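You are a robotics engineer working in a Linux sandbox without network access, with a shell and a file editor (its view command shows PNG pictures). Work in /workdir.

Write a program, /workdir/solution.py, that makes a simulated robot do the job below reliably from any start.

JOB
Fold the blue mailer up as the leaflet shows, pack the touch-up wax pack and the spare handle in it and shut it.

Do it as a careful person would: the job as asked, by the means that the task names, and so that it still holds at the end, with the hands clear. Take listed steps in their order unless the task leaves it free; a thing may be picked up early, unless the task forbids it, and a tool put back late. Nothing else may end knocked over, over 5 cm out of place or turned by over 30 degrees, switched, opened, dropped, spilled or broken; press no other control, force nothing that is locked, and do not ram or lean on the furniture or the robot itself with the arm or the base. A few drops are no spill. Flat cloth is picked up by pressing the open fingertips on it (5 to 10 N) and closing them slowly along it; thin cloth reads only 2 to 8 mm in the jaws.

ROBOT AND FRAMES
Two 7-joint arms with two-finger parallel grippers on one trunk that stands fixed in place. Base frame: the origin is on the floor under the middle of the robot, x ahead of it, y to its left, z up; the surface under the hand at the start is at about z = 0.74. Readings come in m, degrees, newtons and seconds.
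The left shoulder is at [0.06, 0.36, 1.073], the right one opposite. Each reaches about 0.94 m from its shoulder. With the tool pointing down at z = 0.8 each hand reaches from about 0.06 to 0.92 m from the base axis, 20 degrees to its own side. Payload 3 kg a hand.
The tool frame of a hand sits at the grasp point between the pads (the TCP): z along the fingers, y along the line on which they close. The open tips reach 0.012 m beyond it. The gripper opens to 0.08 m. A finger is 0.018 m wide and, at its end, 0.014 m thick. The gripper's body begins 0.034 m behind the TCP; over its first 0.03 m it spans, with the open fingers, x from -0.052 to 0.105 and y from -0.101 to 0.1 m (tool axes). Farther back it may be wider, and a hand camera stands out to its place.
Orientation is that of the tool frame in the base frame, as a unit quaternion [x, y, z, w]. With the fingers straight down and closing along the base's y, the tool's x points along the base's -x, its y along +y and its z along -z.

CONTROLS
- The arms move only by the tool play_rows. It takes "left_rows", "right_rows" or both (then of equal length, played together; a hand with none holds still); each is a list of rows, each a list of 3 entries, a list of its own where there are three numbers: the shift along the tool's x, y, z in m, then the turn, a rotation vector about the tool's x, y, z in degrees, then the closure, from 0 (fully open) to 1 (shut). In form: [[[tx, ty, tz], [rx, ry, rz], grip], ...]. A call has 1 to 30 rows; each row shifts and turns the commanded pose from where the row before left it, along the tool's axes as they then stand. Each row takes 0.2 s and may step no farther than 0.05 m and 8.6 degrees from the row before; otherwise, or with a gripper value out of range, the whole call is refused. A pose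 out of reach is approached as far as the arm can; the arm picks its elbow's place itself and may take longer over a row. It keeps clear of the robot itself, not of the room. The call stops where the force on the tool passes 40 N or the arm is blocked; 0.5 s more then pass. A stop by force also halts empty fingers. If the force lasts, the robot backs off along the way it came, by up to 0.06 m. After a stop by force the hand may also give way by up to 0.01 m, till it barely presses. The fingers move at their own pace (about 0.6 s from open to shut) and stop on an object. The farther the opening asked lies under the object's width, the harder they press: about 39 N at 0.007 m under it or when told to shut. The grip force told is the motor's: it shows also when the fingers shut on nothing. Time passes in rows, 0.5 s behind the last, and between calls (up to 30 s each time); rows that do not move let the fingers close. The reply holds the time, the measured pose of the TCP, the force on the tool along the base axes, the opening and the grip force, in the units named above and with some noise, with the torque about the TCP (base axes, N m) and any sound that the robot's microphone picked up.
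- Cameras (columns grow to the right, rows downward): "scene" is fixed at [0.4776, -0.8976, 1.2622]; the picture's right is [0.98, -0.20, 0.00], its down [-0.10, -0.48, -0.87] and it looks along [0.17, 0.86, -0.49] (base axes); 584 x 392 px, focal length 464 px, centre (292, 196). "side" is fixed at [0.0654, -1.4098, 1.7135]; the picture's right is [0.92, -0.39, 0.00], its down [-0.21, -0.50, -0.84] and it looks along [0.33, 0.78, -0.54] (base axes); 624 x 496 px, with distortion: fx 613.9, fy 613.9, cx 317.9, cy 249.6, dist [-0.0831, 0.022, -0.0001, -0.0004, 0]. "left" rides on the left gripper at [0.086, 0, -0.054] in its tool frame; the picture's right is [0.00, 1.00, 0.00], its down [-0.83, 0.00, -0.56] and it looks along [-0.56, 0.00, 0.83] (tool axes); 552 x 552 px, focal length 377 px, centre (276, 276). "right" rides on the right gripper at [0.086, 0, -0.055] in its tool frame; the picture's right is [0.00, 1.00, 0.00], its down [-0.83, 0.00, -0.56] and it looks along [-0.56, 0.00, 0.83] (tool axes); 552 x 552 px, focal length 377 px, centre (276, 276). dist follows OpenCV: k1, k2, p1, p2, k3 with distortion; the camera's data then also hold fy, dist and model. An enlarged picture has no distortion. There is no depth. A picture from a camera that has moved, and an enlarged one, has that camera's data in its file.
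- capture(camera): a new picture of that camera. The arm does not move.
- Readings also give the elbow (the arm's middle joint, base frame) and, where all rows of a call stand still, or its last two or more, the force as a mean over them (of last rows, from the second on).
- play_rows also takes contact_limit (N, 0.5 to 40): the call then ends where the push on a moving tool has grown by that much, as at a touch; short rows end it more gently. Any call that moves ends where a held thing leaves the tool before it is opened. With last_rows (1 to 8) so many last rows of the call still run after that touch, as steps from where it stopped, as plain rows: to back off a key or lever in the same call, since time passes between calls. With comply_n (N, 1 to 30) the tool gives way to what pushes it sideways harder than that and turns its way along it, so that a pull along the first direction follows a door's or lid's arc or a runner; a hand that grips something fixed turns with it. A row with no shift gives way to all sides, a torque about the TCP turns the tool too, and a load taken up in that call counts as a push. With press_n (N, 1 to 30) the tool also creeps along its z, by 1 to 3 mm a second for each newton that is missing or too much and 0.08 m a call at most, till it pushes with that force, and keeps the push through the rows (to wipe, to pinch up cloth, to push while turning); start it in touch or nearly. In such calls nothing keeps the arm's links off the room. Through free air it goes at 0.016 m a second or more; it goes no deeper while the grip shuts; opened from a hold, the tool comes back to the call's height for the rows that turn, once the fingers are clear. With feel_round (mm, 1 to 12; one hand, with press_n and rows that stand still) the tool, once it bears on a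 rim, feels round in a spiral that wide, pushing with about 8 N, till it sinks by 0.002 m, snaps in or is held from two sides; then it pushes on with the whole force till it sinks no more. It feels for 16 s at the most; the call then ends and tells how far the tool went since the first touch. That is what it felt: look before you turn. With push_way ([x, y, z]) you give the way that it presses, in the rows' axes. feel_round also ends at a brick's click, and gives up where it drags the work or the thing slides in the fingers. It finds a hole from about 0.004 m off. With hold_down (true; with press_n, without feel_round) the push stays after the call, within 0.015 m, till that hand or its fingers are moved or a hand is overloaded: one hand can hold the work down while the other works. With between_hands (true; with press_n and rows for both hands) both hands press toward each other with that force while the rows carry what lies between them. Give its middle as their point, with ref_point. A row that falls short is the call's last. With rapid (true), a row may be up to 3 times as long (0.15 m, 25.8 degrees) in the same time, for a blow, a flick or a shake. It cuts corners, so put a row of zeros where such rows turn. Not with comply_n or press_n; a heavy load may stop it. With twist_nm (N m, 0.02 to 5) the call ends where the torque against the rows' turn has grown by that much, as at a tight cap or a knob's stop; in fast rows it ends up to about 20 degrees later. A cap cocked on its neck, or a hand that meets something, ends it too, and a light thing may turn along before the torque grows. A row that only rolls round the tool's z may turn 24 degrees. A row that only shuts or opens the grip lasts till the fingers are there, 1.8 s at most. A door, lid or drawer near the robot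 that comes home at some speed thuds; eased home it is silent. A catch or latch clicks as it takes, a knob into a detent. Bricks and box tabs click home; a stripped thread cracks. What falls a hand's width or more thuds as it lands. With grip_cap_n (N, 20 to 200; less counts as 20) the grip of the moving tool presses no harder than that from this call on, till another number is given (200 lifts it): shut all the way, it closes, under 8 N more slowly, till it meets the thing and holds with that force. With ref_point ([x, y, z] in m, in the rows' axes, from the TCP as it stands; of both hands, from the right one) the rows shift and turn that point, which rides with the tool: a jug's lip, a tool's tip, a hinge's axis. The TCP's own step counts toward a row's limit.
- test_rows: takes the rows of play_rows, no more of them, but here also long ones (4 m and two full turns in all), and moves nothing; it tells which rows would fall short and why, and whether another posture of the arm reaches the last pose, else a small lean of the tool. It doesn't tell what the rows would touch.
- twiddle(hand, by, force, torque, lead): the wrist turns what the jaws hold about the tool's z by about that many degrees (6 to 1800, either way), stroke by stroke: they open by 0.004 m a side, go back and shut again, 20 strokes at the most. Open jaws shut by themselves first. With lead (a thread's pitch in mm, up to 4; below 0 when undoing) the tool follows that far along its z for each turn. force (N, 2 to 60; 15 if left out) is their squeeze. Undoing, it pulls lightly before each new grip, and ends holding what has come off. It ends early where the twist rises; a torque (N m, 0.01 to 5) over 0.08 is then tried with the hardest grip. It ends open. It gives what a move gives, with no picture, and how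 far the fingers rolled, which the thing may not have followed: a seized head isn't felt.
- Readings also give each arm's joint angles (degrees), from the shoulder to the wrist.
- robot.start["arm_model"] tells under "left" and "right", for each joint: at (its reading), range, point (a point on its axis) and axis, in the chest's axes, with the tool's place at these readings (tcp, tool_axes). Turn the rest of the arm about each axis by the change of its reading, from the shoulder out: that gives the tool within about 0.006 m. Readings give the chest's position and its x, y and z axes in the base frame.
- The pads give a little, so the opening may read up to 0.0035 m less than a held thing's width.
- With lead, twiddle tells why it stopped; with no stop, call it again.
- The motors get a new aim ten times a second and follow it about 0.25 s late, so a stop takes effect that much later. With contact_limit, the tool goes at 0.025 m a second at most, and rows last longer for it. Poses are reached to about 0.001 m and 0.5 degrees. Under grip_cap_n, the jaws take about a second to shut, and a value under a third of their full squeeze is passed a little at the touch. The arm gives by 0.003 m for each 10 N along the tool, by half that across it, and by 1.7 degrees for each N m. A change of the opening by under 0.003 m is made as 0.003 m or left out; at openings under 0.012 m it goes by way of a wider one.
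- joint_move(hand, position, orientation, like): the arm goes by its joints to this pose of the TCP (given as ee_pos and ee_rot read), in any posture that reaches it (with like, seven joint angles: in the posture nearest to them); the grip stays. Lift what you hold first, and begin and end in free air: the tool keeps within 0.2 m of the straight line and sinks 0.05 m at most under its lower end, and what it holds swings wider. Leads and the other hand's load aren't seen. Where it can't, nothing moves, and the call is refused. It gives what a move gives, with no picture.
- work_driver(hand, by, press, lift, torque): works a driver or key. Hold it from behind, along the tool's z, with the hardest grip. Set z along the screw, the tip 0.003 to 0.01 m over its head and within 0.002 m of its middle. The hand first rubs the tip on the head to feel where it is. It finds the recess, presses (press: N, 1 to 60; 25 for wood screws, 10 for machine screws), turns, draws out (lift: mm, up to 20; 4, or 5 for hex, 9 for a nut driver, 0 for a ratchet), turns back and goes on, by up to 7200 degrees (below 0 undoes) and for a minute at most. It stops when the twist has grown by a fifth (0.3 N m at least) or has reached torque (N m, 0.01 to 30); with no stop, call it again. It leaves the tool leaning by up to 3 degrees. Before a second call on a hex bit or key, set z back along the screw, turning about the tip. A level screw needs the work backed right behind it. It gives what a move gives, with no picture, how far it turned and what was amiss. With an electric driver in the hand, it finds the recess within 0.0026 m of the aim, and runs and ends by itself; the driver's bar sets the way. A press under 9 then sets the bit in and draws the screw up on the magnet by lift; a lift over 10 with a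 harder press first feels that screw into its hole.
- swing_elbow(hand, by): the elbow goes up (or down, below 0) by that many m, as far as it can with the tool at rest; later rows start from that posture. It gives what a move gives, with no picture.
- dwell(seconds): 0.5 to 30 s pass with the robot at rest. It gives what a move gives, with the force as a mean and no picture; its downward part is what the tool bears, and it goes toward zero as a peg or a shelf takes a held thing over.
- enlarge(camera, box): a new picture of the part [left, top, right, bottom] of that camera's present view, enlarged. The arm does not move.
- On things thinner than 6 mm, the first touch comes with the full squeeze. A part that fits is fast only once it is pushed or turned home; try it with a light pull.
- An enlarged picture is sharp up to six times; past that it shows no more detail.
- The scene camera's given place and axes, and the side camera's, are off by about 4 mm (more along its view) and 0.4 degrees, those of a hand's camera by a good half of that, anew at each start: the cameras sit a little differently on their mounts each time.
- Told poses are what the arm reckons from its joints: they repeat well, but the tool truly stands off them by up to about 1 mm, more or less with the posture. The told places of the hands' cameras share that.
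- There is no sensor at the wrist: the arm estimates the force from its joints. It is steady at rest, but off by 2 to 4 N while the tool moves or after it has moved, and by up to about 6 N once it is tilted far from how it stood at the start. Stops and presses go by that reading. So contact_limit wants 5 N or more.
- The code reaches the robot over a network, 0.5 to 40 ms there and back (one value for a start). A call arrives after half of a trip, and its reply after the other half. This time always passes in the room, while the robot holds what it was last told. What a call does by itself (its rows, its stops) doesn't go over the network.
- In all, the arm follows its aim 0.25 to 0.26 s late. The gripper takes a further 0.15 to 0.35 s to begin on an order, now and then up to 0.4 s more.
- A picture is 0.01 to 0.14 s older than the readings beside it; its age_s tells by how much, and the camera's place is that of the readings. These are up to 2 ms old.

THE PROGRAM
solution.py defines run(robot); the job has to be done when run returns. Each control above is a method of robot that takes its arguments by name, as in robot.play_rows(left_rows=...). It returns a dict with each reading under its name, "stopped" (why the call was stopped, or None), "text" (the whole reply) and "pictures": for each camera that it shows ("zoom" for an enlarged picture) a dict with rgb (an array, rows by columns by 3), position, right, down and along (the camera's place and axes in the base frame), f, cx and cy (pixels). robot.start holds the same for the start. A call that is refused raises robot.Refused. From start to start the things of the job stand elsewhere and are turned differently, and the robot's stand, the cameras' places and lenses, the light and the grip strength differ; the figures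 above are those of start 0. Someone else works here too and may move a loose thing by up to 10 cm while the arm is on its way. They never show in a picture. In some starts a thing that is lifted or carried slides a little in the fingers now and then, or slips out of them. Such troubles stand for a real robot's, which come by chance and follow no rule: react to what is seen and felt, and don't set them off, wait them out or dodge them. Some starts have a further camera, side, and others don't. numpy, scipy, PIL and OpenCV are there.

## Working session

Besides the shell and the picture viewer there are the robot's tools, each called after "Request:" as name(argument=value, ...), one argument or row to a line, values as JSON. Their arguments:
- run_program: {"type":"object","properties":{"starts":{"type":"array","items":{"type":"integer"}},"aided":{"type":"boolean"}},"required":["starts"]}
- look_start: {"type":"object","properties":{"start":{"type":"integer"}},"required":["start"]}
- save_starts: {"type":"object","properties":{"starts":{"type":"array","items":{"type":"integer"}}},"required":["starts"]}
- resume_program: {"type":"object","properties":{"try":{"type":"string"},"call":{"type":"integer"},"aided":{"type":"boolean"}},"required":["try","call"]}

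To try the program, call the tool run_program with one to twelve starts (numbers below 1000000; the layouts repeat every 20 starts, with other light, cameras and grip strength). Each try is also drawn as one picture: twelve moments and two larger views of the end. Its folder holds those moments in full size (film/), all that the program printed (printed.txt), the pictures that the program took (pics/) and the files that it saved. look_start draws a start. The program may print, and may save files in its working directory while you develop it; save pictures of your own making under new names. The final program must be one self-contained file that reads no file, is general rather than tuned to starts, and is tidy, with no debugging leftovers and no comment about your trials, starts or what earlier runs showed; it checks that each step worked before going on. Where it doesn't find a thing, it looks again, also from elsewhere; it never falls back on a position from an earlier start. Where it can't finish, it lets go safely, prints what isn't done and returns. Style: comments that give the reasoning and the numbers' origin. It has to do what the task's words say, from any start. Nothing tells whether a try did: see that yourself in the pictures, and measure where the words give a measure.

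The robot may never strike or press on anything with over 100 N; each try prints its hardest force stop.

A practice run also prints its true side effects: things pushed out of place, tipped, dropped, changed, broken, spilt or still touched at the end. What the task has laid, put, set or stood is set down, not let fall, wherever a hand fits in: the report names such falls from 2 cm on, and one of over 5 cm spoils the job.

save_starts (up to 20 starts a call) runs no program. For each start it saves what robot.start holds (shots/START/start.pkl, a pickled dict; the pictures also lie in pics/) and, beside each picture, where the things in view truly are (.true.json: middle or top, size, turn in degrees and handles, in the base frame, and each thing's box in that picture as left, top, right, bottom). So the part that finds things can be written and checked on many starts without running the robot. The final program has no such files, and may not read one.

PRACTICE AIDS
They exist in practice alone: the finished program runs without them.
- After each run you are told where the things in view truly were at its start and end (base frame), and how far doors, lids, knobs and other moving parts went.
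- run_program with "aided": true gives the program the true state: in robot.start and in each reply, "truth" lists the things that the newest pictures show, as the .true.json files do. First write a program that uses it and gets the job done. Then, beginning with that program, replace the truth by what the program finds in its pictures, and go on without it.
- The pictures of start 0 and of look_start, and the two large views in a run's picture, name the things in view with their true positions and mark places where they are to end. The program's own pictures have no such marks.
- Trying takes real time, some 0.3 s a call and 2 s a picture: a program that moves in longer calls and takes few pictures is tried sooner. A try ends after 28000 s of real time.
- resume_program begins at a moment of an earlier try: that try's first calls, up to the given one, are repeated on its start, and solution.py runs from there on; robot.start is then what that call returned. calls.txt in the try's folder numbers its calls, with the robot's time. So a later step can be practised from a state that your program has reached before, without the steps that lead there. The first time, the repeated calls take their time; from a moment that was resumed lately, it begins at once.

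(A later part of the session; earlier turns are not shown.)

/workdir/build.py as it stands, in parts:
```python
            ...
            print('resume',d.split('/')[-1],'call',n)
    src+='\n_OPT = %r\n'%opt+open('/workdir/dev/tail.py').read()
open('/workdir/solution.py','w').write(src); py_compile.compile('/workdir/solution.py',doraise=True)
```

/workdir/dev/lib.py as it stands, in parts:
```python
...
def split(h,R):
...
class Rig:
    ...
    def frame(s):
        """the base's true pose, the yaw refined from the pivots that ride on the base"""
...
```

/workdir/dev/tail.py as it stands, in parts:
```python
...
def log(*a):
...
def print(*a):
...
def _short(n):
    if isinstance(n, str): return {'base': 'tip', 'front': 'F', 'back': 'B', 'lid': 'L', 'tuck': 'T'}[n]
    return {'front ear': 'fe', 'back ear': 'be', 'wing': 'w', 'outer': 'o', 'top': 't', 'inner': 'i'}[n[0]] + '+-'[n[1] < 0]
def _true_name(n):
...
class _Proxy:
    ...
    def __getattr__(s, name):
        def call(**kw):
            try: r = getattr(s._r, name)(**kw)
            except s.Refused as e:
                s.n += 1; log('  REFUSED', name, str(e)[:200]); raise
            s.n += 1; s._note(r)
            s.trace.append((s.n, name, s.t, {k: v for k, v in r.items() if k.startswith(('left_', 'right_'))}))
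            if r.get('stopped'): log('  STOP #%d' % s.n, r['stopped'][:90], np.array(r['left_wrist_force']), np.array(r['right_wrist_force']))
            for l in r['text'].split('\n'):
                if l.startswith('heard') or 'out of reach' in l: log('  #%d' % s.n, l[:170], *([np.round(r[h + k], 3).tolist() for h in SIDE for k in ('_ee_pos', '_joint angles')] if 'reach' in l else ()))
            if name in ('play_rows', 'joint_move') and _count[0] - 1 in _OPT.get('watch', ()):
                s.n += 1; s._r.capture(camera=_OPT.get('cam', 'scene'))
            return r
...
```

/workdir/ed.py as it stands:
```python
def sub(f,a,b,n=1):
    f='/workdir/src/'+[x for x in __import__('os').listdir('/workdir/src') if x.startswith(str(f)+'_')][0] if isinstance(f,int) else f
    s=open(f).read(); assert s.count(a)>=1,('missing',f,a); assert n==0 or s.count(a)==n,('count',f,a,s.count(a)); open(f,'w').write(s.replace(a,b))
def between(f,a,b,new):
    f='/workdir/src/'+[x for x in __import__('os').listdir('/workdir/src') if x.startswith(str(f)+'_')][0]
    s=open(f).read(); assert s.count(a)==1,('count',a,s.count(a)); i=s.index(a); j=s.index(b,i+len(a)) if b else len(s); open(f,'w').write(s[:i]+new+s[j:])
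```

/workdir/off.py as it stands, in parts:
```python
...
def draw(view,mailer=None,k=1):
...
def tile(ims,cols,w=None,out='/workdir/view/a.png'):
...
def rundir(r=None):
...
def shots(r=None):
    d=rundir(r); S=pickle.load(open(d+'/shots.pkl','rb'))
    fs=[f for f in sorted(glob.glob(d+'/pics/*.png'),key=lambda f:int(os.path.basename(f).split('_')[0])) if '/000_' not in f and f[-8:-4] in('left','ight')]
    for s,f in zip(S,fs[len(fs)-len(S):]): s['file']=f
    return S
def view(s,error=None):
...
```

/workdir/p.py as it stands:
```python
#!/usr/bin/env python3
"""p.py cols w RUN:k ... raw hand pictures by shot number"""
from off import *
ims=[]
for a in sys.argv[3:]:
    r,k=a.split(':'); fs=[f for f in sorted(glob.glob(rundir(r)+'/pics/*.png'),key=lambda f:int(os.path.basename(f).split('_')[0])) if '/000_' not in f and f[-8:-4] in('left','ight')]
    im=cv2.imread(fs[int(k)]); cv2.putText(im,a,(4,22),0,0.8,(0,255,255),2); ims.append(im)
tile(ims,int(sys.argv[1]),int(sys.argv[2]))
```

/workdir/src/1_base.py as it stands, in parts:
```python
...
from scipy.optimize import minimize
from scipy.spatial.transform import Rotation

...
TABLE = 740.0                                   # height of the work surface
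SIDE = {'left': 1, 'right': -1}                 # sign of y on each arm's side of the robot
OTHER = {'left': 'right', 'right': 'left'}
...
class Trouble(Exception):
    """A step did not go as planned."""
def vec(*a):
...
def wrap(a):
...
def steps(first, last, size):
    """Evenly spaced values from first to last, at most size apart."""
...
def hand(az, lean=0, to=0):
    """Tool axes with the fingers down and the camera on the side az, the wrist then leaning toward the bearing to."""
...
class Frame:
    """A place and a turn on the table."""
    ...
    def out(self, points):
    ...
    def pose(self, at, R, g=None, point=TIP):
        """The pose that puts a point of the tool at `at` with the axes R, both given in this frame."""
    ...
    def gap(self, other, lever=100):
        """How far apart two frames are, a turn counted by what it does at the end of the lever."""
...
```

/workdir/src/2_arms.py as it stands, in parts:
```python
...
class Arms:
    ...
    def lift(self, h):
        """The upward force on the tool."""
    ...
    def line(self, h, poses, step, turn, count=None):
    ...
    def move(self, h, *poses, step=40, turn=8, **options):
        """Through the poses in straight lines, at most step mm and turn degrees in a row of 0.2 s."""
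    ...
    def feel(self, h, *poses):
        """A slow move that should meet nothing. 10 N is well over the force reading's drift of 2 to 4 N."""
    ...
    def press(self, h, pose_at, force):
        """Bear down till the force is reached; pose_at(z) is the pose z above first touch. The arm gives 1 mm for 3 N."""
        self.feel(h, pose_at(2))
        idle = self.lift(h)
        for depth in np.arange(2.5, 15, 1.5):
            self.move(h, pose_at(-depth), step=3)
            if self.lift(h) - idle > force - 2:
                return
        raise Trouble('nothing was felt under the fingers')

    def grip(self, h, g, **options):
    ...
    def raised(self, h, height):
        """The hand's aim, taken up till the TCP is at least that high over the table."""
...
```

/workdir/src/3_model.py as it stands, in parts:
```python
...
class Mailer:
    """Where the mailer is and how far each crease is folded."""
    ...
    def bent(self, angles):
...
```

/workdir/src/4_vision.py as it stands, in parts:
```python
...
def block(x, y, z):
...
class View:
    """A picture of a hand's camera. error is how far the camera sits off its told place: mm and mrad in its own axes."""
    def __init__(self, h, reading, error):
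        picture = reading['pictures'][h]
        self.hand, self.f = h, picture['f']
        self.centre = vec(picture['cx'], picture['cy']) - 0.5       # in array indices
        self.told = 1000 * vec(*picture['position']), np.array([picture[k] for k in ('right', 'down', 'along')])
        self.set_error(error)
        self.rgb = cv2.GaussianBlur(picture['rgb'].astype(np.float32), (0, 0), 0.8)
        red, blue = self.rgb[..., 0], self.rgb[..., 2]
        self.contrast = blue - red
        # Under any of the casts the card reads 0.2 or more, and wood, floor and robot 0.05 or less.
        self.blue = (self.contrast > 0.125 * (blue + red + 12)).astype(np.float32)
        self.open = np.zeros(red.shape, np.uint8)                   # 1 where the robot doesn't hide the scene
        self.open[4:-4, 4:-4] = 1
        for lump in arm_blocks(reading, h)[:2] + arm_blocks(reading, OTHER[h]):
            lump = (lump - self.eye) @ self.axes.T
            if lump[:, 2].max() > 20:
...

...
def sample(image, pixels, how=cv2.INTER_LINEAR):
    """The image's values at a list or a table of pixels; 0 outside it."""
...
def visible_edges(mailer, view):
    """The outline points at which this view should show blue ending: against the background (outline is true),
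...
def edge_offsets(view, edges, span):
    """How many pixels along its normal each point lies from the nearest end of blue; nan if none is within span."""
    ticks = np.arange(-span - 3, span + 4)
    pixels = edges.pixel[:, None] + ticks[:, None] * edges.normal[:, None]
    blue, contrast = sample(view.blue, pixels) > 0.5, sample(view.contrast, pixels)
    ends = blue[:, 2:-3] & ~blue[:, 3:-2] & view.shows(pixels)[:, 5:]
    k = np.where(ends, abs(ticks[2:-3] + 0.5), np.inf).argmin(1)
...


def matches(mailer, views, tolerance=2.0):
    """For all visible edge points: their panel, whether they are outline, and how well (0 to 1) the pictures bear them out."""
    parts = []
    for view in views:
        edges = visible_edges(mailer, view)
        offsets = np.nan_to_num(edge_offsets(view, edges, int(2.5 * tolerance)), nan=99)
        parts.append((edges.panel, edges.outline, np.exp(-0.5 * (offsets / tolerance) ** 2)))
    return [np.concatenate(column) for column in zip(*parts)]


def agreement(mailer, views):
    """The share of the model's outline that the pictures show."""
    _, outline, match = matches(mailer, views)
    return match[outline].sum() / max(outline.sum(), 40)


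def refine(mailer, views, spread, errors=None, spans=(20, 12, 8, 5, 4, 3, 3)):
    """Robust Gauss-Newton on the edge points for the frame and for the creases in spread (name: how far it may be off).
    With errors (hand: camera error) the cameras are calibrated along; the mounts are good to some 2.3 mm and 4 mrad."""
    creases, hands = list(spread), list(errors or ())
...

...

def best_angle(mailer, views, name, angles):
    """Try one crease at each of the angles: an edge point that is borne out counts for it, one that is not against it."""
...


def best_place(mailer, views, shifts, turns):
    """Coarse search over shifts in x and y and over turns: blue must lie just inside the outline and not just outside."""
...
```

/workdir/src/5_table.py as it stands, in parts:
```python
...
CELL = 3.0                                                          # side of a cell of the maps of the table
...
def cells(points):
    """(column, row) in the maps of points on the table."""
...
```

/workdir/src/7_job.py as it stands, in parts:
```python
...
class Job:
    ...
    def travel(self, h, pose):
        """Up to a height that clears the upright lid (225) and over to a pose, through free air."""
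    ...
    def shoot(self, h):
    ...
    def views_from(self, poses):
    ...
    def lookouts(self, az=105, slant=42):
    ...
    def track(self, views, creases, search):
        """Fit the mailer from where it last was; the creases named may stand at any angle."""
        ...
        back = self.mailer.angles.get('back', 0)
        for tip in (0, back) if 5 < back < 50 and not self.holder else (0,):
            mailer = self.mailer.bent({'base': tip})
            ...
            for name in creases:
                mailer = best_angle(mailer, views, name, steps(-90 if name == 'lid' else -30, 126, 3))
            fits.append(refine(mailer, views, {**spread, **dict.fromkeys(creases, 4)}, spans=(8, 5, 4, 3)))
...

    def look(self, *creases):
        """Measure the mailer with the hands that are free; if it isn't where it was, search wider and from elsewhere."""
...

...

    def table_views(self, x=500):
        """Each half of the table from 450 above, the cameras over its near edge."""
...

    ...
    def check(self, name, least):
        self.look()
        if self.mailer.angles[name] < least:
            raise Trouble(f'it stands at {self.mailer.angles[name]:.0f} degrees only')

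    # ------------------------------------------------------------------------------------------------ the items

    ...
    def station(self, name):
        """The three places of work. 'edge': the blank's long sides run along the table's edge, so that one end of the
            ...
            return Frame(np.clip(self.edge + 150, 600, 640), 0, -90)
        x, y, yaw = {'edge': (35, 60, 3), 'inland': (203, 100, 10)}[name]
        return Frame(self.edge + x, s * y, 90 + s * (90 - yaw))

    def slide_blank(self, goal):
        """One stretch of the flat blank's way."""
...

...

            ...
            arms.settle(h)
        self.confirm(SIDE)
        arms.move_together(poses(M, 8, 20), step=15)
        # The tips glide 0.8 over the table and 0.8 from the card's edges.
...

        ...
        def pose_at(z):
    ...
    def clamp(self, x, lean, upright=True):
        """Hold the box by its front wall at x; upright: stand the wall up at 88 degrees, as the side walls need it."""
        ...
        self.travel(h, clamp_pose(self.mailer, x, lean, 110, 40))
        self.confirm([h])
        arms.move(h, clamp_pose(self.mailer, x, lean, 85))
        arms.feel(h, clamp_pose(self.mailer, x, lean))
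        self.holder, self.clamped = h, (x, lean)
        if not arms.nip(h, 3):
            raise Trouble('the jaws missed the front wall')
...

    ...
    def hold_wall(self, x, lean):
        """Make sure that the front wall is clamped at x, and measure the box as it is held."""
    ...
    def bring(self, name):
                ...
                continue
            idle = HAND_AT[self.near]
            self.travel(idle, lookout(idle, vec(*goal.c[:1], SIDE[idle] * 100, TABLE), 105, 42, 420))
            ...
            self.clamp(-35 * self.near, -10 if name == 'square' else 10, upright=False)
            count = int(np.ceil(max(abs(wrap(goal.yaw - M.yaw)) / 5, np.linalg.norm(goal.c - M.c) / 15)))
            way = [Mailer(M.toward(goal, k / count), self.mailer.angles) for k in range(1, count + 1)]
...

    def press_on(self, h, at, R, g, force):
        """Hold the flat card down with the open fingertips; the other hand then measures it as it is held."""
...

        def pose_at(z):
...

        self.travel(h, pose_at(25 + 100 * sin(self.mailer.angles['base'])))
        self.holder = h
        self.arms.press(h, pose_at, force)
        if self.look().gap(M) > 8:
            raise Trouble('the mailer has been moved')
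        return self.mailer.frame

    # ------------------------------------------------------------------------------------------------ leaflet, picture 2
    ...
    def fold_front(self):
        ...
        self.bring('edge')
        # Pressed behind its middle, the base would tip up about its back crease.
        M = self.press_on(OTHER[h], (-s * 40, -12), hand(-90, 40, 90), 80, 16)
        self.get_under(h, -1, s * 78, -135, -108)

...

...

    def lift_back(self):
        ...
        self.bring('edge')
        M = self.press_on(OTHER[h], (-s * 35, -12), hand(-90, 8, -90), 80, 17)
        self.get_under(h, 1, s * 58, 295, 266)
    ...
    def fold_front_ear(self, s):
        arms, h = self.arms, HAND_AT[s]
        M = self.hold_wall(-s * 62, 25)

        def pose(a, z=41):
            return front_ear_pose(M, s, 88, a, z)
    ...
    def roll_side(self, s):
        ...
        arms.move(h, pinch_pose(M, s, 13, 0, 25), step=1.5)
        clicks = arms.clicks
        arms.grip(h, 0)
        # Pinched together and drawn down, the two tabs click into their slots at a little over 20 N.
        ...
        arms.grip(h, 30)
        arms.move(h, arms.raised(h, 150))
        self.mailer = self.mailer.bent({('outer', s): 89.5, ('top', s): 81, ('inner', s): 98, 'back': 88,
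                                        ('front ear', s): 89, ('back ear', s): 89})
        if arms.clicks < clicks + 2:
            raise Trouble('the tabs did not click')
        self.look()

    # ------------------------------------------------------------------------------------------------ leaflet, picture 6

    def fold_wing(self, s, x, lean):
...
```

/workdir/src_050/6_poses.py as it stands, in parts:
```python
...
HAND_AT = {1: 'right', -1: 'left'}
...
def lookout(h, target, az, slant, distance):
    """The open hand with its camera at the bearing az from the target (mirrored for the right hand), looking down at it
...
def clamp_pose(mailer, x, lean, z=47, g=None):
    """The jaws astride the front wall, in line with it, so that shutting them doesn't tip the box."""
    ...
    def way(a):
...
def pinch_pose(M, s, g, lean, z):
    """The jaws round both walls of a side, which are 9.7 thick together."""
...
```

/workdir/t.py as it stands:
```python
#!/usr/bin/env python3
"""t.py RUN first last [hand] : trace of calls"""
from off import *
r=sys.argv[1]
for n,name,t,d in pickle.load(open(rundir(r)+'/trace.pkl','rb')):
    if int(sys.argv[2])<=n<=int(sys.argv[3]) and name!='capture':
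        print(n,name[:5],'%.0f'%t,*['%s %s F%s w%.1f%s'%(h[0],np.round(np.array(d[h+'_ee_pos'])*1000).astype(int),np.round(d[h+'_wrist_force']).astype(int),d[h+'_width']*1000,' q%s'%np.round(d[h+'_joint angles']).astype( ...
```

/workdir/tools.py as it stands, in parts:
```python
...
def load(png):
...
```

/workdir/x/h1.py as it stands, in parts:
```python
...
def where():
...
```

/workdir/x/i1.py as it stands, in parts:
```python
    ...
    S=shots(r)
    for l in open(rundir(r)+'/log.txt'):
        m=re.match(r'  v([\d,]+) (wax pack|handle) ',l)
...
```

View /workdir/view/a.png

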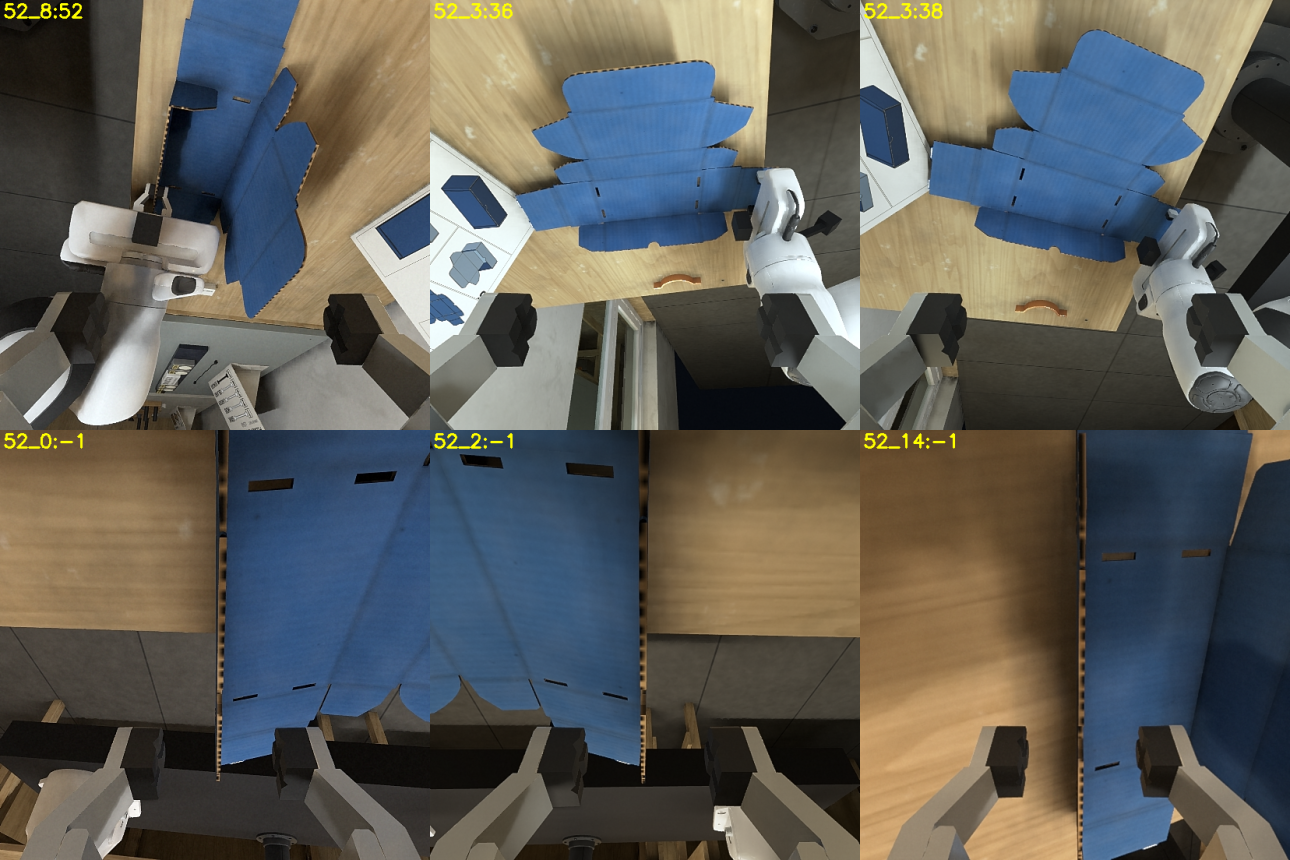

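```bash
cd /workdir
python3 - <<'E'
import glob,json,cv2,numpy as np
names=set()
ims=[]
ED={**{i:490 for i in range(20)},**{i:440 for i in (0,1,3,4,5,6,7,12,13,17)},8:540}
for i in range(20):
    f='/workdir/shots/%d/pics/000_scene'%i; c=json.load(open(f+'.json')); im=cv2.imread(f+'.png')
    X,Y=np.meshgrid(np.arange(ED[i]+560,ED[i]+300,-2.),np.arange(350,-350,-2.),indexing='ij')
    P=np.dstack([X,Y,X*0+740])/1000-np.array(c['position']); A=np.array([c['right'],c['down'],c['along']]); d=P@A.T
    u=(c['f']*d[...,0]/d[...,2]+c['cx']).astype(np.float32); v=(c['f']*d[...,1]/d[...,2]+c['cy']).astype(np.float32)
    o=cv2.remap(im,u,v,1); r=(560-427)//2; cv2.line(o,(0,r),(350,r),(0,0,255),1)
    for y in (-100,100): cv2.line(o,(175-y//2,r-5),(175-y//2,r+5),(0,0,255),1)
    cv2.putText(o,str(i),(4,125),0,0.6,(0,255,255),2); ims.append(o)
cv2.imwrite('/workdir/view/a.png',np.vstack([np.hstack(ims[i:i+4]) for i in range(0,20,4)]))
E
```

```text
(no output)
```

View /workdir/view/a.png

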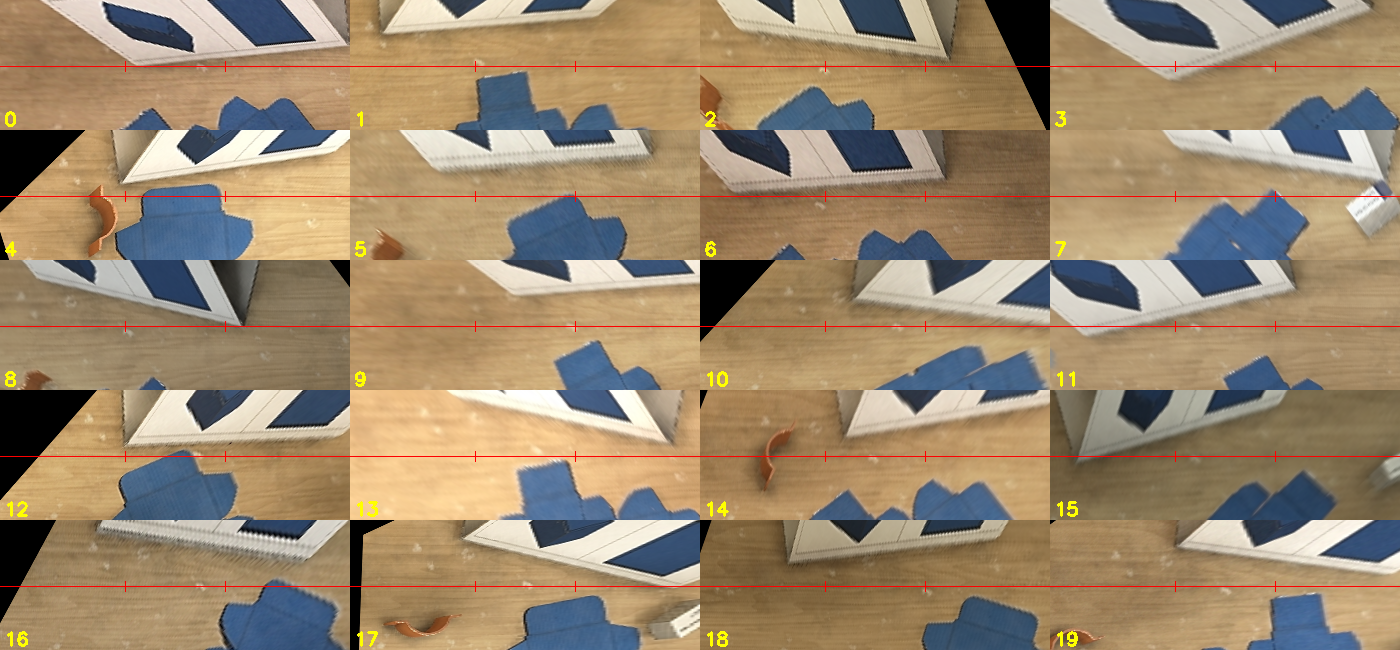

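```bash
cd /workdir && python3 - <<'E'
from ed import *
# station
between(7,"        x, y, yaw = {'edge'","    def slide_blank","""        if name == 'edge':
            return Frame(self.edge + 35, s * 60, 90 + s * 87)
        # Inland the far strip's end gets as far as the leaflet may stand, so take a place where it lies on bare table.
        end = block(-s * steps(180, 231, CELL), steps(-57, 57, CELL), (0,))
        return max((Frame(self.edge + 203, s * y, 90 + s * 80) for y in (100, 70, 40, 10, -20)),
                   key=lambda M: round(sample(self.top.astype(np.float32), cells(M.out(end))).mean(), 2))

""")
sub(7,"if 5 < back < 50 and not self.holder else (0,)","if 5 < back < 50 else (0,)")
between(7,"    def look(self, *creases):","    def table_views",'''    def look(self, *creases, thorough=False):
        """Measure the mailer with the hands that are free; if it isn't where it was, search wider and from elsewhere.
        thorough: from all three bearings together."""
        views = []
        for az, slant in ((105, 42), (140, 35), (80, 30)):
            views = (views if thorough else []) + self.views_from(self.lookouts(az, slant))
            for search in (False, True) if az == 80 or not thorough else ():
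                mailer = self.track(views, (*self.unsure, *creases), search)
                if agreement(mailer, views) > 0.62:
                    self.mailer, self.unsure = mailer, ()
                    return mailer.frame
        raise Trouble('the mailer does not look as it should')

    def confirm(self, h):
        """With h about to take hold, the other hand looks again: someone may have moved the mailer meanwhile."""
        self.holder, planned = h, self.mailer.frame
        if self.look().gap(planned) > 8:
            raise Trouble('the mailer has been moved')
        return self.mailer.frame

''')
sub(7,'''        self.confirm(SIDE)
''','''        # Both cameras now see the blank from close by; it may have been moved while the hands were on their way.
        views = [self.shoot(h) for h in SIDE]
        seen = refine(self.mailer, views, {}, spans=(8, 5))
        if agreement(seen, views) < 0.35 or seen.frame.gap(M) > 8:
            raise Trouble('the mailer has been moved')
''')
sub(7,'''        self.confirm([h])
        arms.move(h, clamp_pose(self.mailer, x, lean, 85))
        arms.feel(h, clamp_pose(self.mailer, x, lean))
        self.holder, self.clamped = h, (x, lean)
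''','''        planned = self.mailer           # measured by both cameras, and so better than what one of them sees now
        self.confirm(h)
        self.mailer = planned
        arms.move(h, clamp_pose(self.mailer, x, lean, 85))
        arms.feel(h, clamp_pose(self.mailer, x, lean))
        self.clamped = x, lean
''')
sub(7,'''        self.confirm([h])
        self.holder = h
''','''        self.confirm(h)
''')
between(7,'''            idle = HAND_AT[self.near]''','''            count = int(np.ceil(max(abs(wrap(goal.yaw - M.yaw)) / 5''','''            # Pads that lie square to the wall cling to it when they open, so the hand leans: away from its shoulder,
            # which keeps the wrist bent, unless the reach asks for the other way.
            self.clamp(-35 * self.near, -10 if name == 'square' or goal.c[0] > 715 else 10, upright=False)
            idle = OTHER[self.holder]
            self.travel(idle, lookout(idle, vec(goal.c[0], SIDE[idle] * 100, TABLE), 105, 42, 420))
''')
sub(7,'''        self.holder = h
        self.arms.press(h, pose_at, force)
        if self.look().gap(M) > 8:
            raise Trouble('the mailer has been moved')
        return self.mailer.frame
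''','''        self.confirm(h)
        self.arms.press(h, pose_at, force)
        return self.confirm(h)
''')
sub(7,'''        # Pressed behind its middle, the base would tip up about its back crease.
        M = self.press_on(OTHER[h], (-s * 40, -12)''','''        # Pressed behind its middle, the base would tip up about its back crease. 27 off centre, one fingertip is
        # over the table's edge no more and the other not yet on the slots.
        M = self.press_on(OTHER[h], (-s * 27, -12)''')
sub(7,"(-s * 35, -12), hand(-90, 8, -90)","(-s * 27, -12), hand(-90, 8, -90)")
sub(2,'''        self.feel(h, pose_at(2))
        idle = self.lift(h)
''','''        idle = self.lift(h)
        self.feel(h, pose_at(2))
''')
sub(7,'''        self.look()
        if self.mailer.angles[name] < least:
''','''        self.look()
        if self.mailer.angles[name] < least:
            self.look(name, thorough=True)
        if self.mailer.angles[name] < least:
''')
# brown edges
sub(4,'''        self.blue = (self.contrast > 0.125 * (blue + red + 12)).astype(np.float32)
''','''        ratio = self.contrast / (blue + red + 12)
        self.blue = (ratio > 0.125).astype(np.float32)
        # A cut edge between two blue faces is only 2 or 3 pixels wide, and blur leaves no more of it than a dip.
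        self.dipless = self.blue * (ratio > 0.72 * cv2.morphologyEx(ratio, cv2.MORPH_CLOSE, np.ones((7, 7), np.uint8)))
''')
sub(4,'''    blue, contrast = sample(view.blue, pixels) > 0.5, sample(view.contrast, pixels)
''','''    blue = np.where(edges.outline[:, None], sample(view.blue, pixels), sample(view.dipless, pixels)) > 0.5
    contrast = sample(view.contrast, pixels)
''')
between(4,"def best_angle(","def best_place",'''def best_angle(mailer, views, name, angles, expected):
    """Try one crease at each of the angles: an edge point that is borne out counts for it, one that is not against it.
    Where the pictures say little, as of a hidden panel, the expected angle wins."""
    scores = [(matches(mailer.bent({name: a}), views, 2.5)[2] - 0.35).sum() - abs(a - expected) / 30 for a in angles]
    return mailer.bent({name: angles[int(np.argmax(scores))]})


''')
sub(7,"steps(-90 if name == 'lid' else -30, 126, 3))","steps(-90 if name == 'lid' else -30, 126, 3),\n                                    self.mailer.angles.get(name, 0))")
E
cat > x/e1.py <<'E'
from off import *
# ear scan on try 052 pictures, with a dummy reading for the masks
def V(r,k,err):
    fs=[f for f in sorted(glob.glob(rundir(r)+'/pics/*.png'),key=lambda f:int(os.path.basename(f).split('_')[0])) if '/000_' not in f and f[-8:-4] in('left','ight')]
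    c=json.load(open(fs[k][:-4]+'.json')); h='left' if 'left' in fs[k] else 'right'
    rd={'pictures':{h:dict(c,rgb=cv2.imread(fs[k])[:,:,::-1].copy())}}
    for x in SIDE: rd.update({x+'_ee_pos':[0,0,3],x+'_ee_rot':[0,1,0,0],x+'_width':.08,x+'_elbow':[0,0,3]})
    return View(h,rd,np.array(err[h]))
l=[x for x in open(rundir('52_8')+'/log.txt') if x.startswith('  edge')][0]; err=eval(l[l.index('{'):l.index('}')+1].replace('array','np.array'))
ims=[]
for k,F,A,n in ((52,(637.8,-.1,-90.3),{'back':79,('back ear',-1):-10},('front ear',-1)),(64,(642,-1,-88.4),{'back':75,('back ear',-1):85,('front ear',-1):90},('front ear',1)),(51,(637,-.1,-90.4),{'back':81,('back ear',-1):-10},('front ear',-1))):
    v=V('52_8',k,err); m=Mailer(Frame(*F),{'front':88,'lid':6,('back ear',1):-10,**A})
    print(k,[ (a,round((matches(m.bent({n:a}),[v],2.5)[2]-.35).sum()-(matches(m.bent({n:45}),[v],2.5)[2]-.35).sum(),1)) for a in (-10,-1,8,30,60,78,84,88,92,100)])
    ims+=[draw(v,m.bent({n:88 if k!=51 else 0}),2)[60:660,250:950],cv2.resize(np.dstack([v.dipless,v.blue,v.blue]).astype(np.uint8)*255,None,fx=2,fy=2)[60:660,250:950]]
tile(ims[:4],4,330)
E
./r x/e1.py
```

```text
52 [(-10, np.float64(-5.7)), (-1, np.float64(16.1)), (8, np.float64(8.7)), (30, np.float64(0.2)), (60, np.float64(3.6)), (78, np.float64(5.6)), (84, np.float64(9.9)), (88, np.float64(14.2)), (92, np.float64(12.3)), (100, np.float64(7.2))]
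64 [(-10, np.float64(-6.2)), (-1, np.float64(16.0)), (8, np.float64(5.2)), (30, np.float64(-0.5)), (60, np.float64(3.0)), (78, np.float64(5.1)), (84, np.float64(9.4)), (88, np.float64(13.5)), (92, np.float64(11.0)), (100, np.float64(6.0))]
51 [(-10, np.float64(-4.4)), (-1, np.float64(15.6)), (8, np.float64(10.3)), (30, np.float64(0.0)), (60, np.float64(2.2)), (78, np.float64(2.9)), (84, np.float64(3.3)), (88, np.float64(3.6)), (92, np.float64(4.3)), (100, np.float64(5.1))]
```

View /workdir/view/a.png

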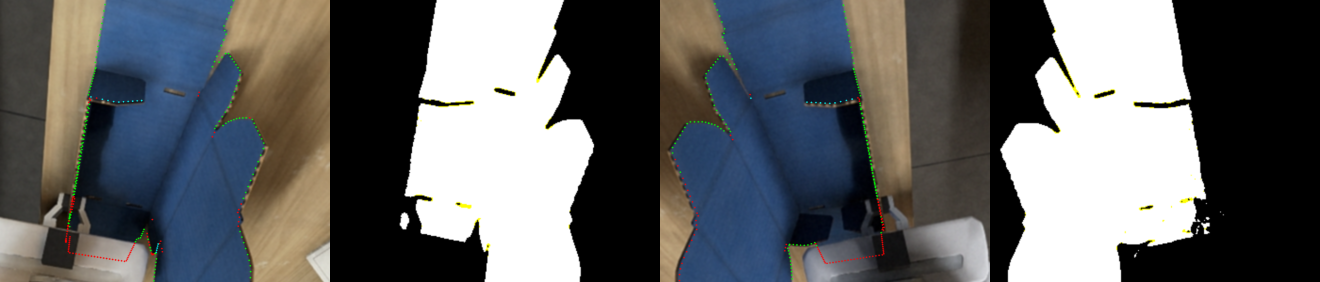

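```bash
cd /workdir && python3 - <<'E'
from ed import *
between(4,"def matches(","def refine(",'''def matches(mailer, views, tolerance=2.0):
    """For all visible edge points: whether they are outline, how well (0 to 1) the pictures bear them out, and their
    weight. Points that crowd together in a picture, as on a panel seen edge-on, share one vote."""
    parts = []
    for view in views:
        edges = visible_edges(mailer, view)
        offsets = np.nan_to_num(edge_offsets(view, edges, int(2.5 * tolerance)), nan=99)
        crowd = np.exp(-0.5 * (cdist(edges.pixel, edges.pixel) / 2.5) ** 2).sum(1)
        parts.append((edges.outline, np.exp(-0.5 * (offsets / tolerance) ** 2), 1 / crowd))
    return [np.concatenate(column) for column in zip(*parts)]


def agreement(mailer, views):
    """The share of the model's outline that the pictures show."""
    outline, match, weight = matches(mailer, views)
    return (match * weight)[outline].sum() / max(weight[outline].sum(), 25)


''')
sub(4,'''    scores = [(matches(mailer.bent({name: a}), views, 2.5)[2] - 0.35).sum() - abs(a - expected) / 30 for a in angles]
    return mailer.bent({name: angles[int(np.argmax(scores))]})
''','''    def score(angle):
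        _, match, weight = matches(mailer.bent({name: angle}), views, 2.5)
        return (match - 0.35) @ weight - abs(angle - expected) / 45

    return mailer.bent({name: max(angles, key=score)})
''')
sub(1,"from scipy.spatial.transform","from scipy.spatial.distance import cdist\nfrom scipy.spatial.transform")
sub('/workdir/x/e1.py',"round((matches(m.bent({n:a}),[v],2.5)[2]-.35).sum()-(matches(m.bent({n:45}),[v],2.5)[2]-.35).sum(),1)","float(round(sc(m.bent({n:a}),v)-sc(m.bent({n:45}),v),1))")
sub('/workdir/x/e1.py',"ims=[]","ims=[]\ndef sc(m,v): _,a,w=matches(m,[v],2.5); return (a-.35)@w")
# tabs: count clicks over the whole step, keep across retries
sub(7,"        clicks = arms.clicks\n        arms.grip(h, 0)","        arms.grip(h, 0)")
sub(7,'''        M = self.hold_wall(-s * 62, 25)
        if ('inner', -s) not''','''        M = self.hold_wall(-s * 62, 25)
        clicks = arms.clicks
        if ('inner', -s) not''')
E
./r x/e1.py; ./build.py until=12
```

```text
52 [(-10, -2.9), (-1, 4.6), (8, 1.5), (30, 0.1), (60, 1.6), (78, 3.2), (84, 6.8), (88, 10.2), (92, 8.6), (100, 4.5)]
64 [(-10, -3.2), (-1, 4.1), (8, 0.6), (30, -0.2), (60, 1.5), (78, 3.1), (84, 6.7), (88, 10.0), (92, 8.0), (100, 4.0)]
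51 [(-10, -2.5), (-1, 5.6), (8, 2.2), (30, 0.0), (60, 1.0), (78, 1.2), (84, 1.4), (88, 1.6), (92, 1.9), (100, 2.3)]
```

Request:
run_program(
  starts=[8,3,2],
  aided=true,
)

```text
start 8: the program ran to its end; ended at 526 s after 316 calls; force stops 0; side effects: spares box front is still touched; picture: runs/053_start8/film.png
truly, at the start (base frame, m): blue mailer middle [0.679, 0.167, 0.741], turned 136.0 degrees; touch-up wax pack middle [0.68, -0.315, 0.749], turned 66.0 degrees; blue mailer inside top [0.676, 0.164, 0.743], turned 136.0 degrees; spare handle middle [0.838, 0.312, 0.749], turned -75.0 degrees; blue mailer tuck flap middle [0.508, -0.01, 0.741], turned to -0.0 degrees (shut 90.0, open 0.0); blue mailer left lid wing middle [0.637, -0.026, 0.741], turned to 0.0 degrees (shut 90.0, open 0.0); blue mailer lid middle [0.563, 0.047, 0.741], turned to -0.0 degrees (shut 90.0, open 0.0); blue mailer left back ear middle [0.703, 0.028, 0.741], turned to 0.0 degrees (shut 90.0, open 0.0); blue mailer back wall middle [0.62, 0.106, 0.741], turned to -0.0 degrees (shut 90.0, open 0.0); blue mailer right lid wing middle [0.488, 0.119, 0.741], turned to -0.0 degrees (shut 90.0, open 0.0); blue mailer right back ear middle [0.54, 0.187, 0.741], turned to 0.0 degrees (shut 90.0, open 0.0); blue mailer left outer wall middle [0.768, 0.081, 0.741], turned to -0.0 degrees (shut 90.0, open 0.0); blue mailer left wall top middle [0.793, 0.057, 0.741], turned to 0.0 degrees (shut 90.0, open 0.0); blue mailer left inner wall middle [0.816, 0.034, 0.741], turned to 0.0 degrees (shut 90.0, open 0.0)
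truly, at the end (base frame, m): blue mailer middle [0.64, -0.001, 0.742], turned -90.0 degrees; touch-up wax pack middle [0.719, -0.421, 0.749], turned 0.0 degrees; blue mailer inside top [0.644, -0.001, 0.743], turned -90.0 degrees; spare handle middle [0.789, 0.407, 0.749], turned -6.0 degrees; blue mailer left front ear middle [0.609, 0.091, 0.772], turned to 86.4 degrees (shut 90.0, open 0.0); blue mailer front wall middle [0.585, -0.001, 0.772], turned to 87.9 degrees (shut 90.0, open 0.0); blue mailer left outer wall middle [0.64, 0.123, 0.742], turned to -0.0 degrees (shut 90.0, open 0.0); blue mailer left back ear middle [0.68, 0.092, 0.777], turned to 83.2 degrees (shut 90.0, open 0.0); blue mailer left wall top middle [0.64, 0.157, 0.742], turned to 0.3 degrees (shut 90.0, open 0.0); blue mailer back wall middle [0.703, -0.001, 0.771], turned to 74.0 degrees (shut 90.0, open 0.0); blue mailer left inner wall middle [0.64, 0.19, 0.743], turned to 0.2 degrees (shut 90.0, open 0.0); blue mailer right front ear middle [0.609, -0.092, 0.771], turned to 87.0 degrees (shut 90.0, open 0.0); blue mailer left lid wing middle [0.723, 0.104, 0.852], turned to 0.0 degrees (shut 90.0, open 0.0); blue mailer lid middle [0.723, -0.001, 0.852], turned to 3.3 degrees (shut 90.0, open 0.0); blue mailer right back ear middle [0.68, -0.092, 0.776], turned to 86.2 degrees (shut 90.0, open 0.0); blue mailer right outer wall middle [0.641, -0.119, 0.759], turned to 35.3 degrees (shut 90.0, open 0.0)
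truly, parts that move: blue mailer tuck flap turns from 90 (shut) to 0 (open) degrees: -0 at the start, -0 to 1.4 on the way, 1.1 at the end; blue mailer left lid wing turns from 90 (shut) to 0 (open) degrees: 0 at the start, 0 to 0 on the way, 0 at the end; blue mailer lid turns from 90 (shut) to 0 (open) degrees: -0 at the start, -0 to 12.5 on the way, 3.3 at the end; blue mailer left back ear turns from 90 (shut) to 0 (open) degrees: 0 at the start, -26.9 to 149.8 on the way, 83.2 at the end; blue mailer back wall turns from 90 (shut) to 0 (open) degrees: -0 at the start, -0 to 147.7 on the way, 74 at the end; blue mailer right lid wing turns from 90 (shut) to 0 (open) degrees: -0 at the start, -0.5 to -0 on the way, -0.5 at the end; blue mailer right back ear turns from 90 (shut) to 0 (open) degrees: 0 at the start, -26.9 to 155.5 on the way, 86.2 at the end; blue mailer left outer wall turns from 90 (shut) to 0 (open) degrees: -0 at the start, -0 to 0.1 on the way, -0 at the end

start 3: the program ran to its end; ended at 562 s after 336 calls; force stops 0; side effects: spares box front is still touched; picture: runs/053_start3/film.png
truly, at the start (base frame, m): blue mailer middle [0.641, -0.166, 0.741], turned 132.0 degrees; touch-up wax pack middle [0.522, -0.474, 0.749], turned 132.0 degrees; blue mailer inside top [0.638, -0.169, 0.743], turned 132.0 degrees; spare handle middle [0.646, 0.173, 0.749], turned 1.0 degrees; blue mailer tuck flap middle [0.459, -0.332, 0.741], turned to -0.0 degrees (shut 90.0, open 0.0); blue mailer lid middle [0.517, -0.279, 0.741], turned to -0.0 degrees (shut 90.0, open 0.0); blue mailer right inner wall middle [0.513, -0.024, 0.741], turned to 0.0 degrees (shut 90.0, open 0.0); blue mailer right lid wing middle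 [0.447, -0.201, 0.741], turned to 0.0 degrees (shut 90.0, open 0.0); blue mailer right wall top middle [0.535, -0.049, 0.741], turned to 0.0 degrees (shut 90.0, open 0.0); blue mailer left lid wing middle [0.587, -0.356, 0.741], turned to 0.0 degrees (shut 90.0, open 0.0); blue mailer right outer wall middle [0.558, -0.074, 0.741], turned to -0.0 degrees (shut 90.0, open 0.0); blue mailer right front ear middle [0.627, -0.026, 0.741], turned to -0.0 degrees (shut 90.0, open 0.0); blue mailer back wall middle [0.579, -0.223, 0.741], turned to -0.0 degrees (shut 90.0, open 0.0); blue mailer right back ear middle [0.503, -0.138, 0.741], turned to 0.0 degrees (shut 90.0, open 0.0); blue mailer left back ear middle [0.656, -0.306, 0.741], turned to 0.0 degrees (shut 90.0, open 0.0); blue mailer front wall middle [0.704, -0.11, 0.741], turned to 0.0 degrees (shut 90.0, open 0.0)
truly, at the end (base frame, m): blue mailer middle [0.6, 0.002, 0.742], turned -90.0 degrees; touch-up wax pack middle [0.621, -0.432, 0.749], turned -180.0 degrees; blue mailer inside top [0.604, 0.002, 0.743], turned -90.0 degrees; spare handle middle [0.646, 0.413, 0.749], turned 0.0 degrees; blue mailer left front ear middle [0.568, 0.093, 0.771], turned to 88.2 degrees (shut 90.0, open 0.0); blue mailer front wall middle [0.545, 0.002, 0.772], turned to 87.9 degrees (shut 90.0, open 0.0); blue mailer left outer wall middle [0.6, 0.126, 0.742], turned to 0.3 degrees (shut 90.0, open 0.0); blue mailer left back ear middle [0.637, 0.095, 0.775], turned to 84.0 degrees (shut 90.0, open 0.0); blue mailer left wall top middle [0.6, 0.16, 0.742], turned to 0.1 degrees (shut 90.0, open 0.0); blue mailer back wall middle [0.66, 0.002, 0.772], turned to 78.2 degrees (shut 90.0, open 0.0); blue mailer left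 inner wall middle [0.599, 0.193, 0.742], turned to 0.0 degrees (shut 90.0, open 0.0); blue mailer left lid wing middle [0.672, 0.107, 0.854], turned to 0.1 degrees (shut 90.0, open 0.0); blue mailer right front ear middle [0.569, -0.089, 0.772], turned to 86.5 degrees (shut 90.0, open 0.0); blue mailer lid middle [0.673, 0.002, 0.853], turned to 5.0 degrees (shut 90.0, open 0.0); blue mailer right back ear middle [0.637, -0.09, 0.775], turned to 84.4 degrees (shut 90.0, open 0.0); blue mailer right outer wall middle [0.6, -0.116, 0.759], turned to 34.9 degrees (shut 90.0, open 0.0)
truly, parts that move: blue mailer tuck flap turns from 90 (shut) to 0 (open) degrees: -0 at the start, -0 to 1.4 on the way, 1.2 at the end; blue mailer lid turns from 90 (shut) to 0 (open) degrees: -0 at the start, -0 to 14.5 on the way, 5 at the end; blue mailer right inner wall turns from 90 (shut) to 0 (open) degrees: 0 at the start, 0 to 7 on the way, 1.4 at the end; blue mailer right lid wing turns from 90 (shut) to 0 (open) degrees: 0 at the start, 0 to 0 on the way, 0 at the end; blue mailer right wall top turns from 90 (shut) to 0 (open) degrees: 0 at the start, -0.1 to 7.9 on the way, 1.3 at the end; blue mailer left lid wing turns from 90 (shut) to 0 (open) degrees: 0 at the start, 0 to 0.1 on the way, 0.1 at the end; blue mailer right outer wall turns from 90 (shut) to 0 (open) degrees: -0 at the start, -0.4 to 70.3 on the way, 34.9 at the end; blue mailer right front ear turns from 90 (shut) to 0 (open) degrees: -0 at the start, -0 to 152.7 on the way, 86.5 at the end

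start 2: the program ran to its end; ended at 583 s after 348 calls; force stops 0; side effects: spares box front is still touched; picture: runs/053_start2/film.png
truly, at the start (base frame, m): blue mailer middle [0.614, 0.023, 0.741], turned -56.0 degrees; touch-up wax pack middle [0.644, -0.27, 0.749], turned -83.0 degrees; blue mailer inside top [0.618, 0.026, 0.743], turned -56.0 degrees; spare handle middle [0.814, 0.302, 0.749], turned -153.0 degrees; blue mailer right front ear middle [0.609, -0.117, 0.741], turned to -0.0 degrees (shut 90.0, open 0.0); blue mailer right inner wall middle [0.721, -0.135, 0.741], turned to 0.0 degrees (shut 90.0, open 0.0); blue mailer right wall top middle [0.703, -0.107, 0.741], turned to 0.0 degrees (shut 90.0, open 0.0); blue mailer right outer wall middle [0.684, -0.079, 0.741], turned to -0.0 degrees (shut 90.0, open 0.0); blue mailer front wall middle [0.544, -0.024, 0.741], turned to 0.0 degrees (shut 90.0, open 0.0); blue mailer right back ear middle [0.747, -0.024, 0.741], turned to 0.0 degrees (shut 90.0, open 0.0); blue mailer back wall middle [0.684, 0.071, 0.741], turned to -0.0 degrees (shut 90.0, open 0.0); blue mailer right lid wing middle [0.812, 0.031, 0.741], turned to 0.0 degrees (shut 90.0, open 0.0); blue mailer left front ear middle [0.482, 0.071, 0.741], turned to -0.0 degrees (shut 90.0, open 0.0); blue mailer lid middle [0.753, 0.117, 0.741], turned to -0.0 degrees (shut 90.0, open 0.0); blue mailer left outer wall middle [0.545, 0.126, 0.741], turned to -0.0 degrees (shut 90.0, open 0.0)
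truly, at the end (base frame, m): blue mailer middle [0.641, -0.002, 0.742], turned -90.0 degrees; touch-up wax pack middle [0.673, -0.41, 0.749], turned 0.0 degrees; blue mailer inside top [0.645, -0.002, 0.743], turned -90.0 degrees; spare handle middle [0.786, 0.412, 0.749], turned 178.0 degrees; blue mailer left front ear middle [0.61, 0.089, 0.772], turned to 88.3 degrees (shut 90.0, open 0.0); blue mailer front wall middle [0.586, -0.002, 0.772], turned to 87.9 degrees (shut 90.0, open 0.0); blue mailer left outer wall middle [0.641, 0.122, 0.742], turned to 0.0 degrees (shut 90.0, open 0.0); blue mailer left back ear middle [0.678, 0.089, 0.775], turned to 86.7 degrees (shut 90.0, open 0.0); blue mailer left wall top middle [0.641, 0.156, 0.742], turned to 0.1 degrees (shut 90.0, open 0.0); blue mailer back wall middle [0.701, -0.002, 0.771], turned to 77.8 degrees (shut 90.0, open 0.0); blue mailer left inner wall middle [0.641, 0.189, 0.742], turned to 0.2 degrees (shut 90.0, open 0.0); blue mailer left lid wing middle [0.714, 0.102, 0.854], turned to 0.5 degrees (shut 90.0, open 0.0); blue mailer right front ear middle [0.609, -0.094, 0.772], turned to 85.1 degrees (shut 90.0, open 0.0); blue mailer lid middle [0.714, -0.002, 0.853], turned to 5.8 degrees (shut 90.0, open 0.0); blue mailer right back ear middle [0.678, -0.094, 0.775], turned to 84.5 degrees (shut 90.0, open 0.0); blue mailer right outer wall middle [0.641, -0.12, 0.759], turned to 35.1 degrees (shut 90.0, open 0.0)
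truly, parts that move: blue mailer right front ear turns from 90 (shut) to 0 (open) degrees: -0 at the start, -0.3 to 150.3 on the way, 85.1 at the end; blue mailer right inner wall turns from 90 (shut) to 0 (open) degrees: 0 at the start, 0 to 6.8 on the way, 1.4 at the end; blue mailer right wall top turns from 90 (shut) to 0 (open) degrees: 0 at the start, 0 to 7.6 on the way, 1.3 at the end; blue mailer right outer wall turns from 90 (shut) to 0 (open) degrees: -0 at the start, -0 to 70.6 on the way, 35.1 at the end; blue mailer front wall turns from 90 (shut) to 0 (open) degrees: 0 at the start, 0 to 134.4 on the way, 87.9 at the end; blue mailer right back ear turns from 90 (shut) to 0 (open) degrees: 0 at the start, -28.1 to 150.9 on the way, 84.5 at the end; blue mailer back wall turns from 90 (shut) to 0 (open) degrees: -0 at the start, -0 to 148.4 on the way, 77.8 at the end; blue mailer right lid wing turns from 90 (shut) to 0 (open) degrees: 0 at the start, 0 to 0 on the way, 0 at the end
```

```bash
cd /workdir && python3 - <<'E'
from ed import *
sub('/workdir/dev/tail.py',"s.trace.append((s.n, name, s.t, {k: v for k, v in r.items() if k.startswith(('left_', 'right_'))}))","s.trace.append((s.n, name, s.t, {'A': {n: s.T[n]['now'] for n in s.fresh if 'now' in s.T[n]}, **{k: v for k, v in r.items() if k.startswith(('left_', 'right_'))}}))")
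s=open('/workdir/t.py').read().rstrip('\n')
s=s[:-1]+",*['%s=%s'%(k,d['A'].get(k)) for a in sys.argv if a[:2]=='A=' for k in a[2:].split(',')][:0],*[d['A'].get(k) for a in sys.argv if a[:2]=='A=' for k in a[2:].split(',')])\n"
open('/workdir/t.py','w').write(s)
sub(7,'''        arms.move(h, arms.raised(h, 150))
        self.mailer = self.mailer.bent({('outer', s): 89.5''','''        if arms.clicks < clicks + 2:
            arms.move(h, pinch_pose(M, s, 30, 0, 75))
            arms.grip(h, 0)
            arms.press(h, lambda z: M.pose((s * 85, -4, 65.5 + z), hand(-90), 0), 34)
        arms.move(h, arms.raised(h, 150))
        self.mailer = self.mailer.bent({('outer', s): 89.5''')
E
./build.py from=53_8:12 until=13
```

```text
resume 053_start8 call 316
```

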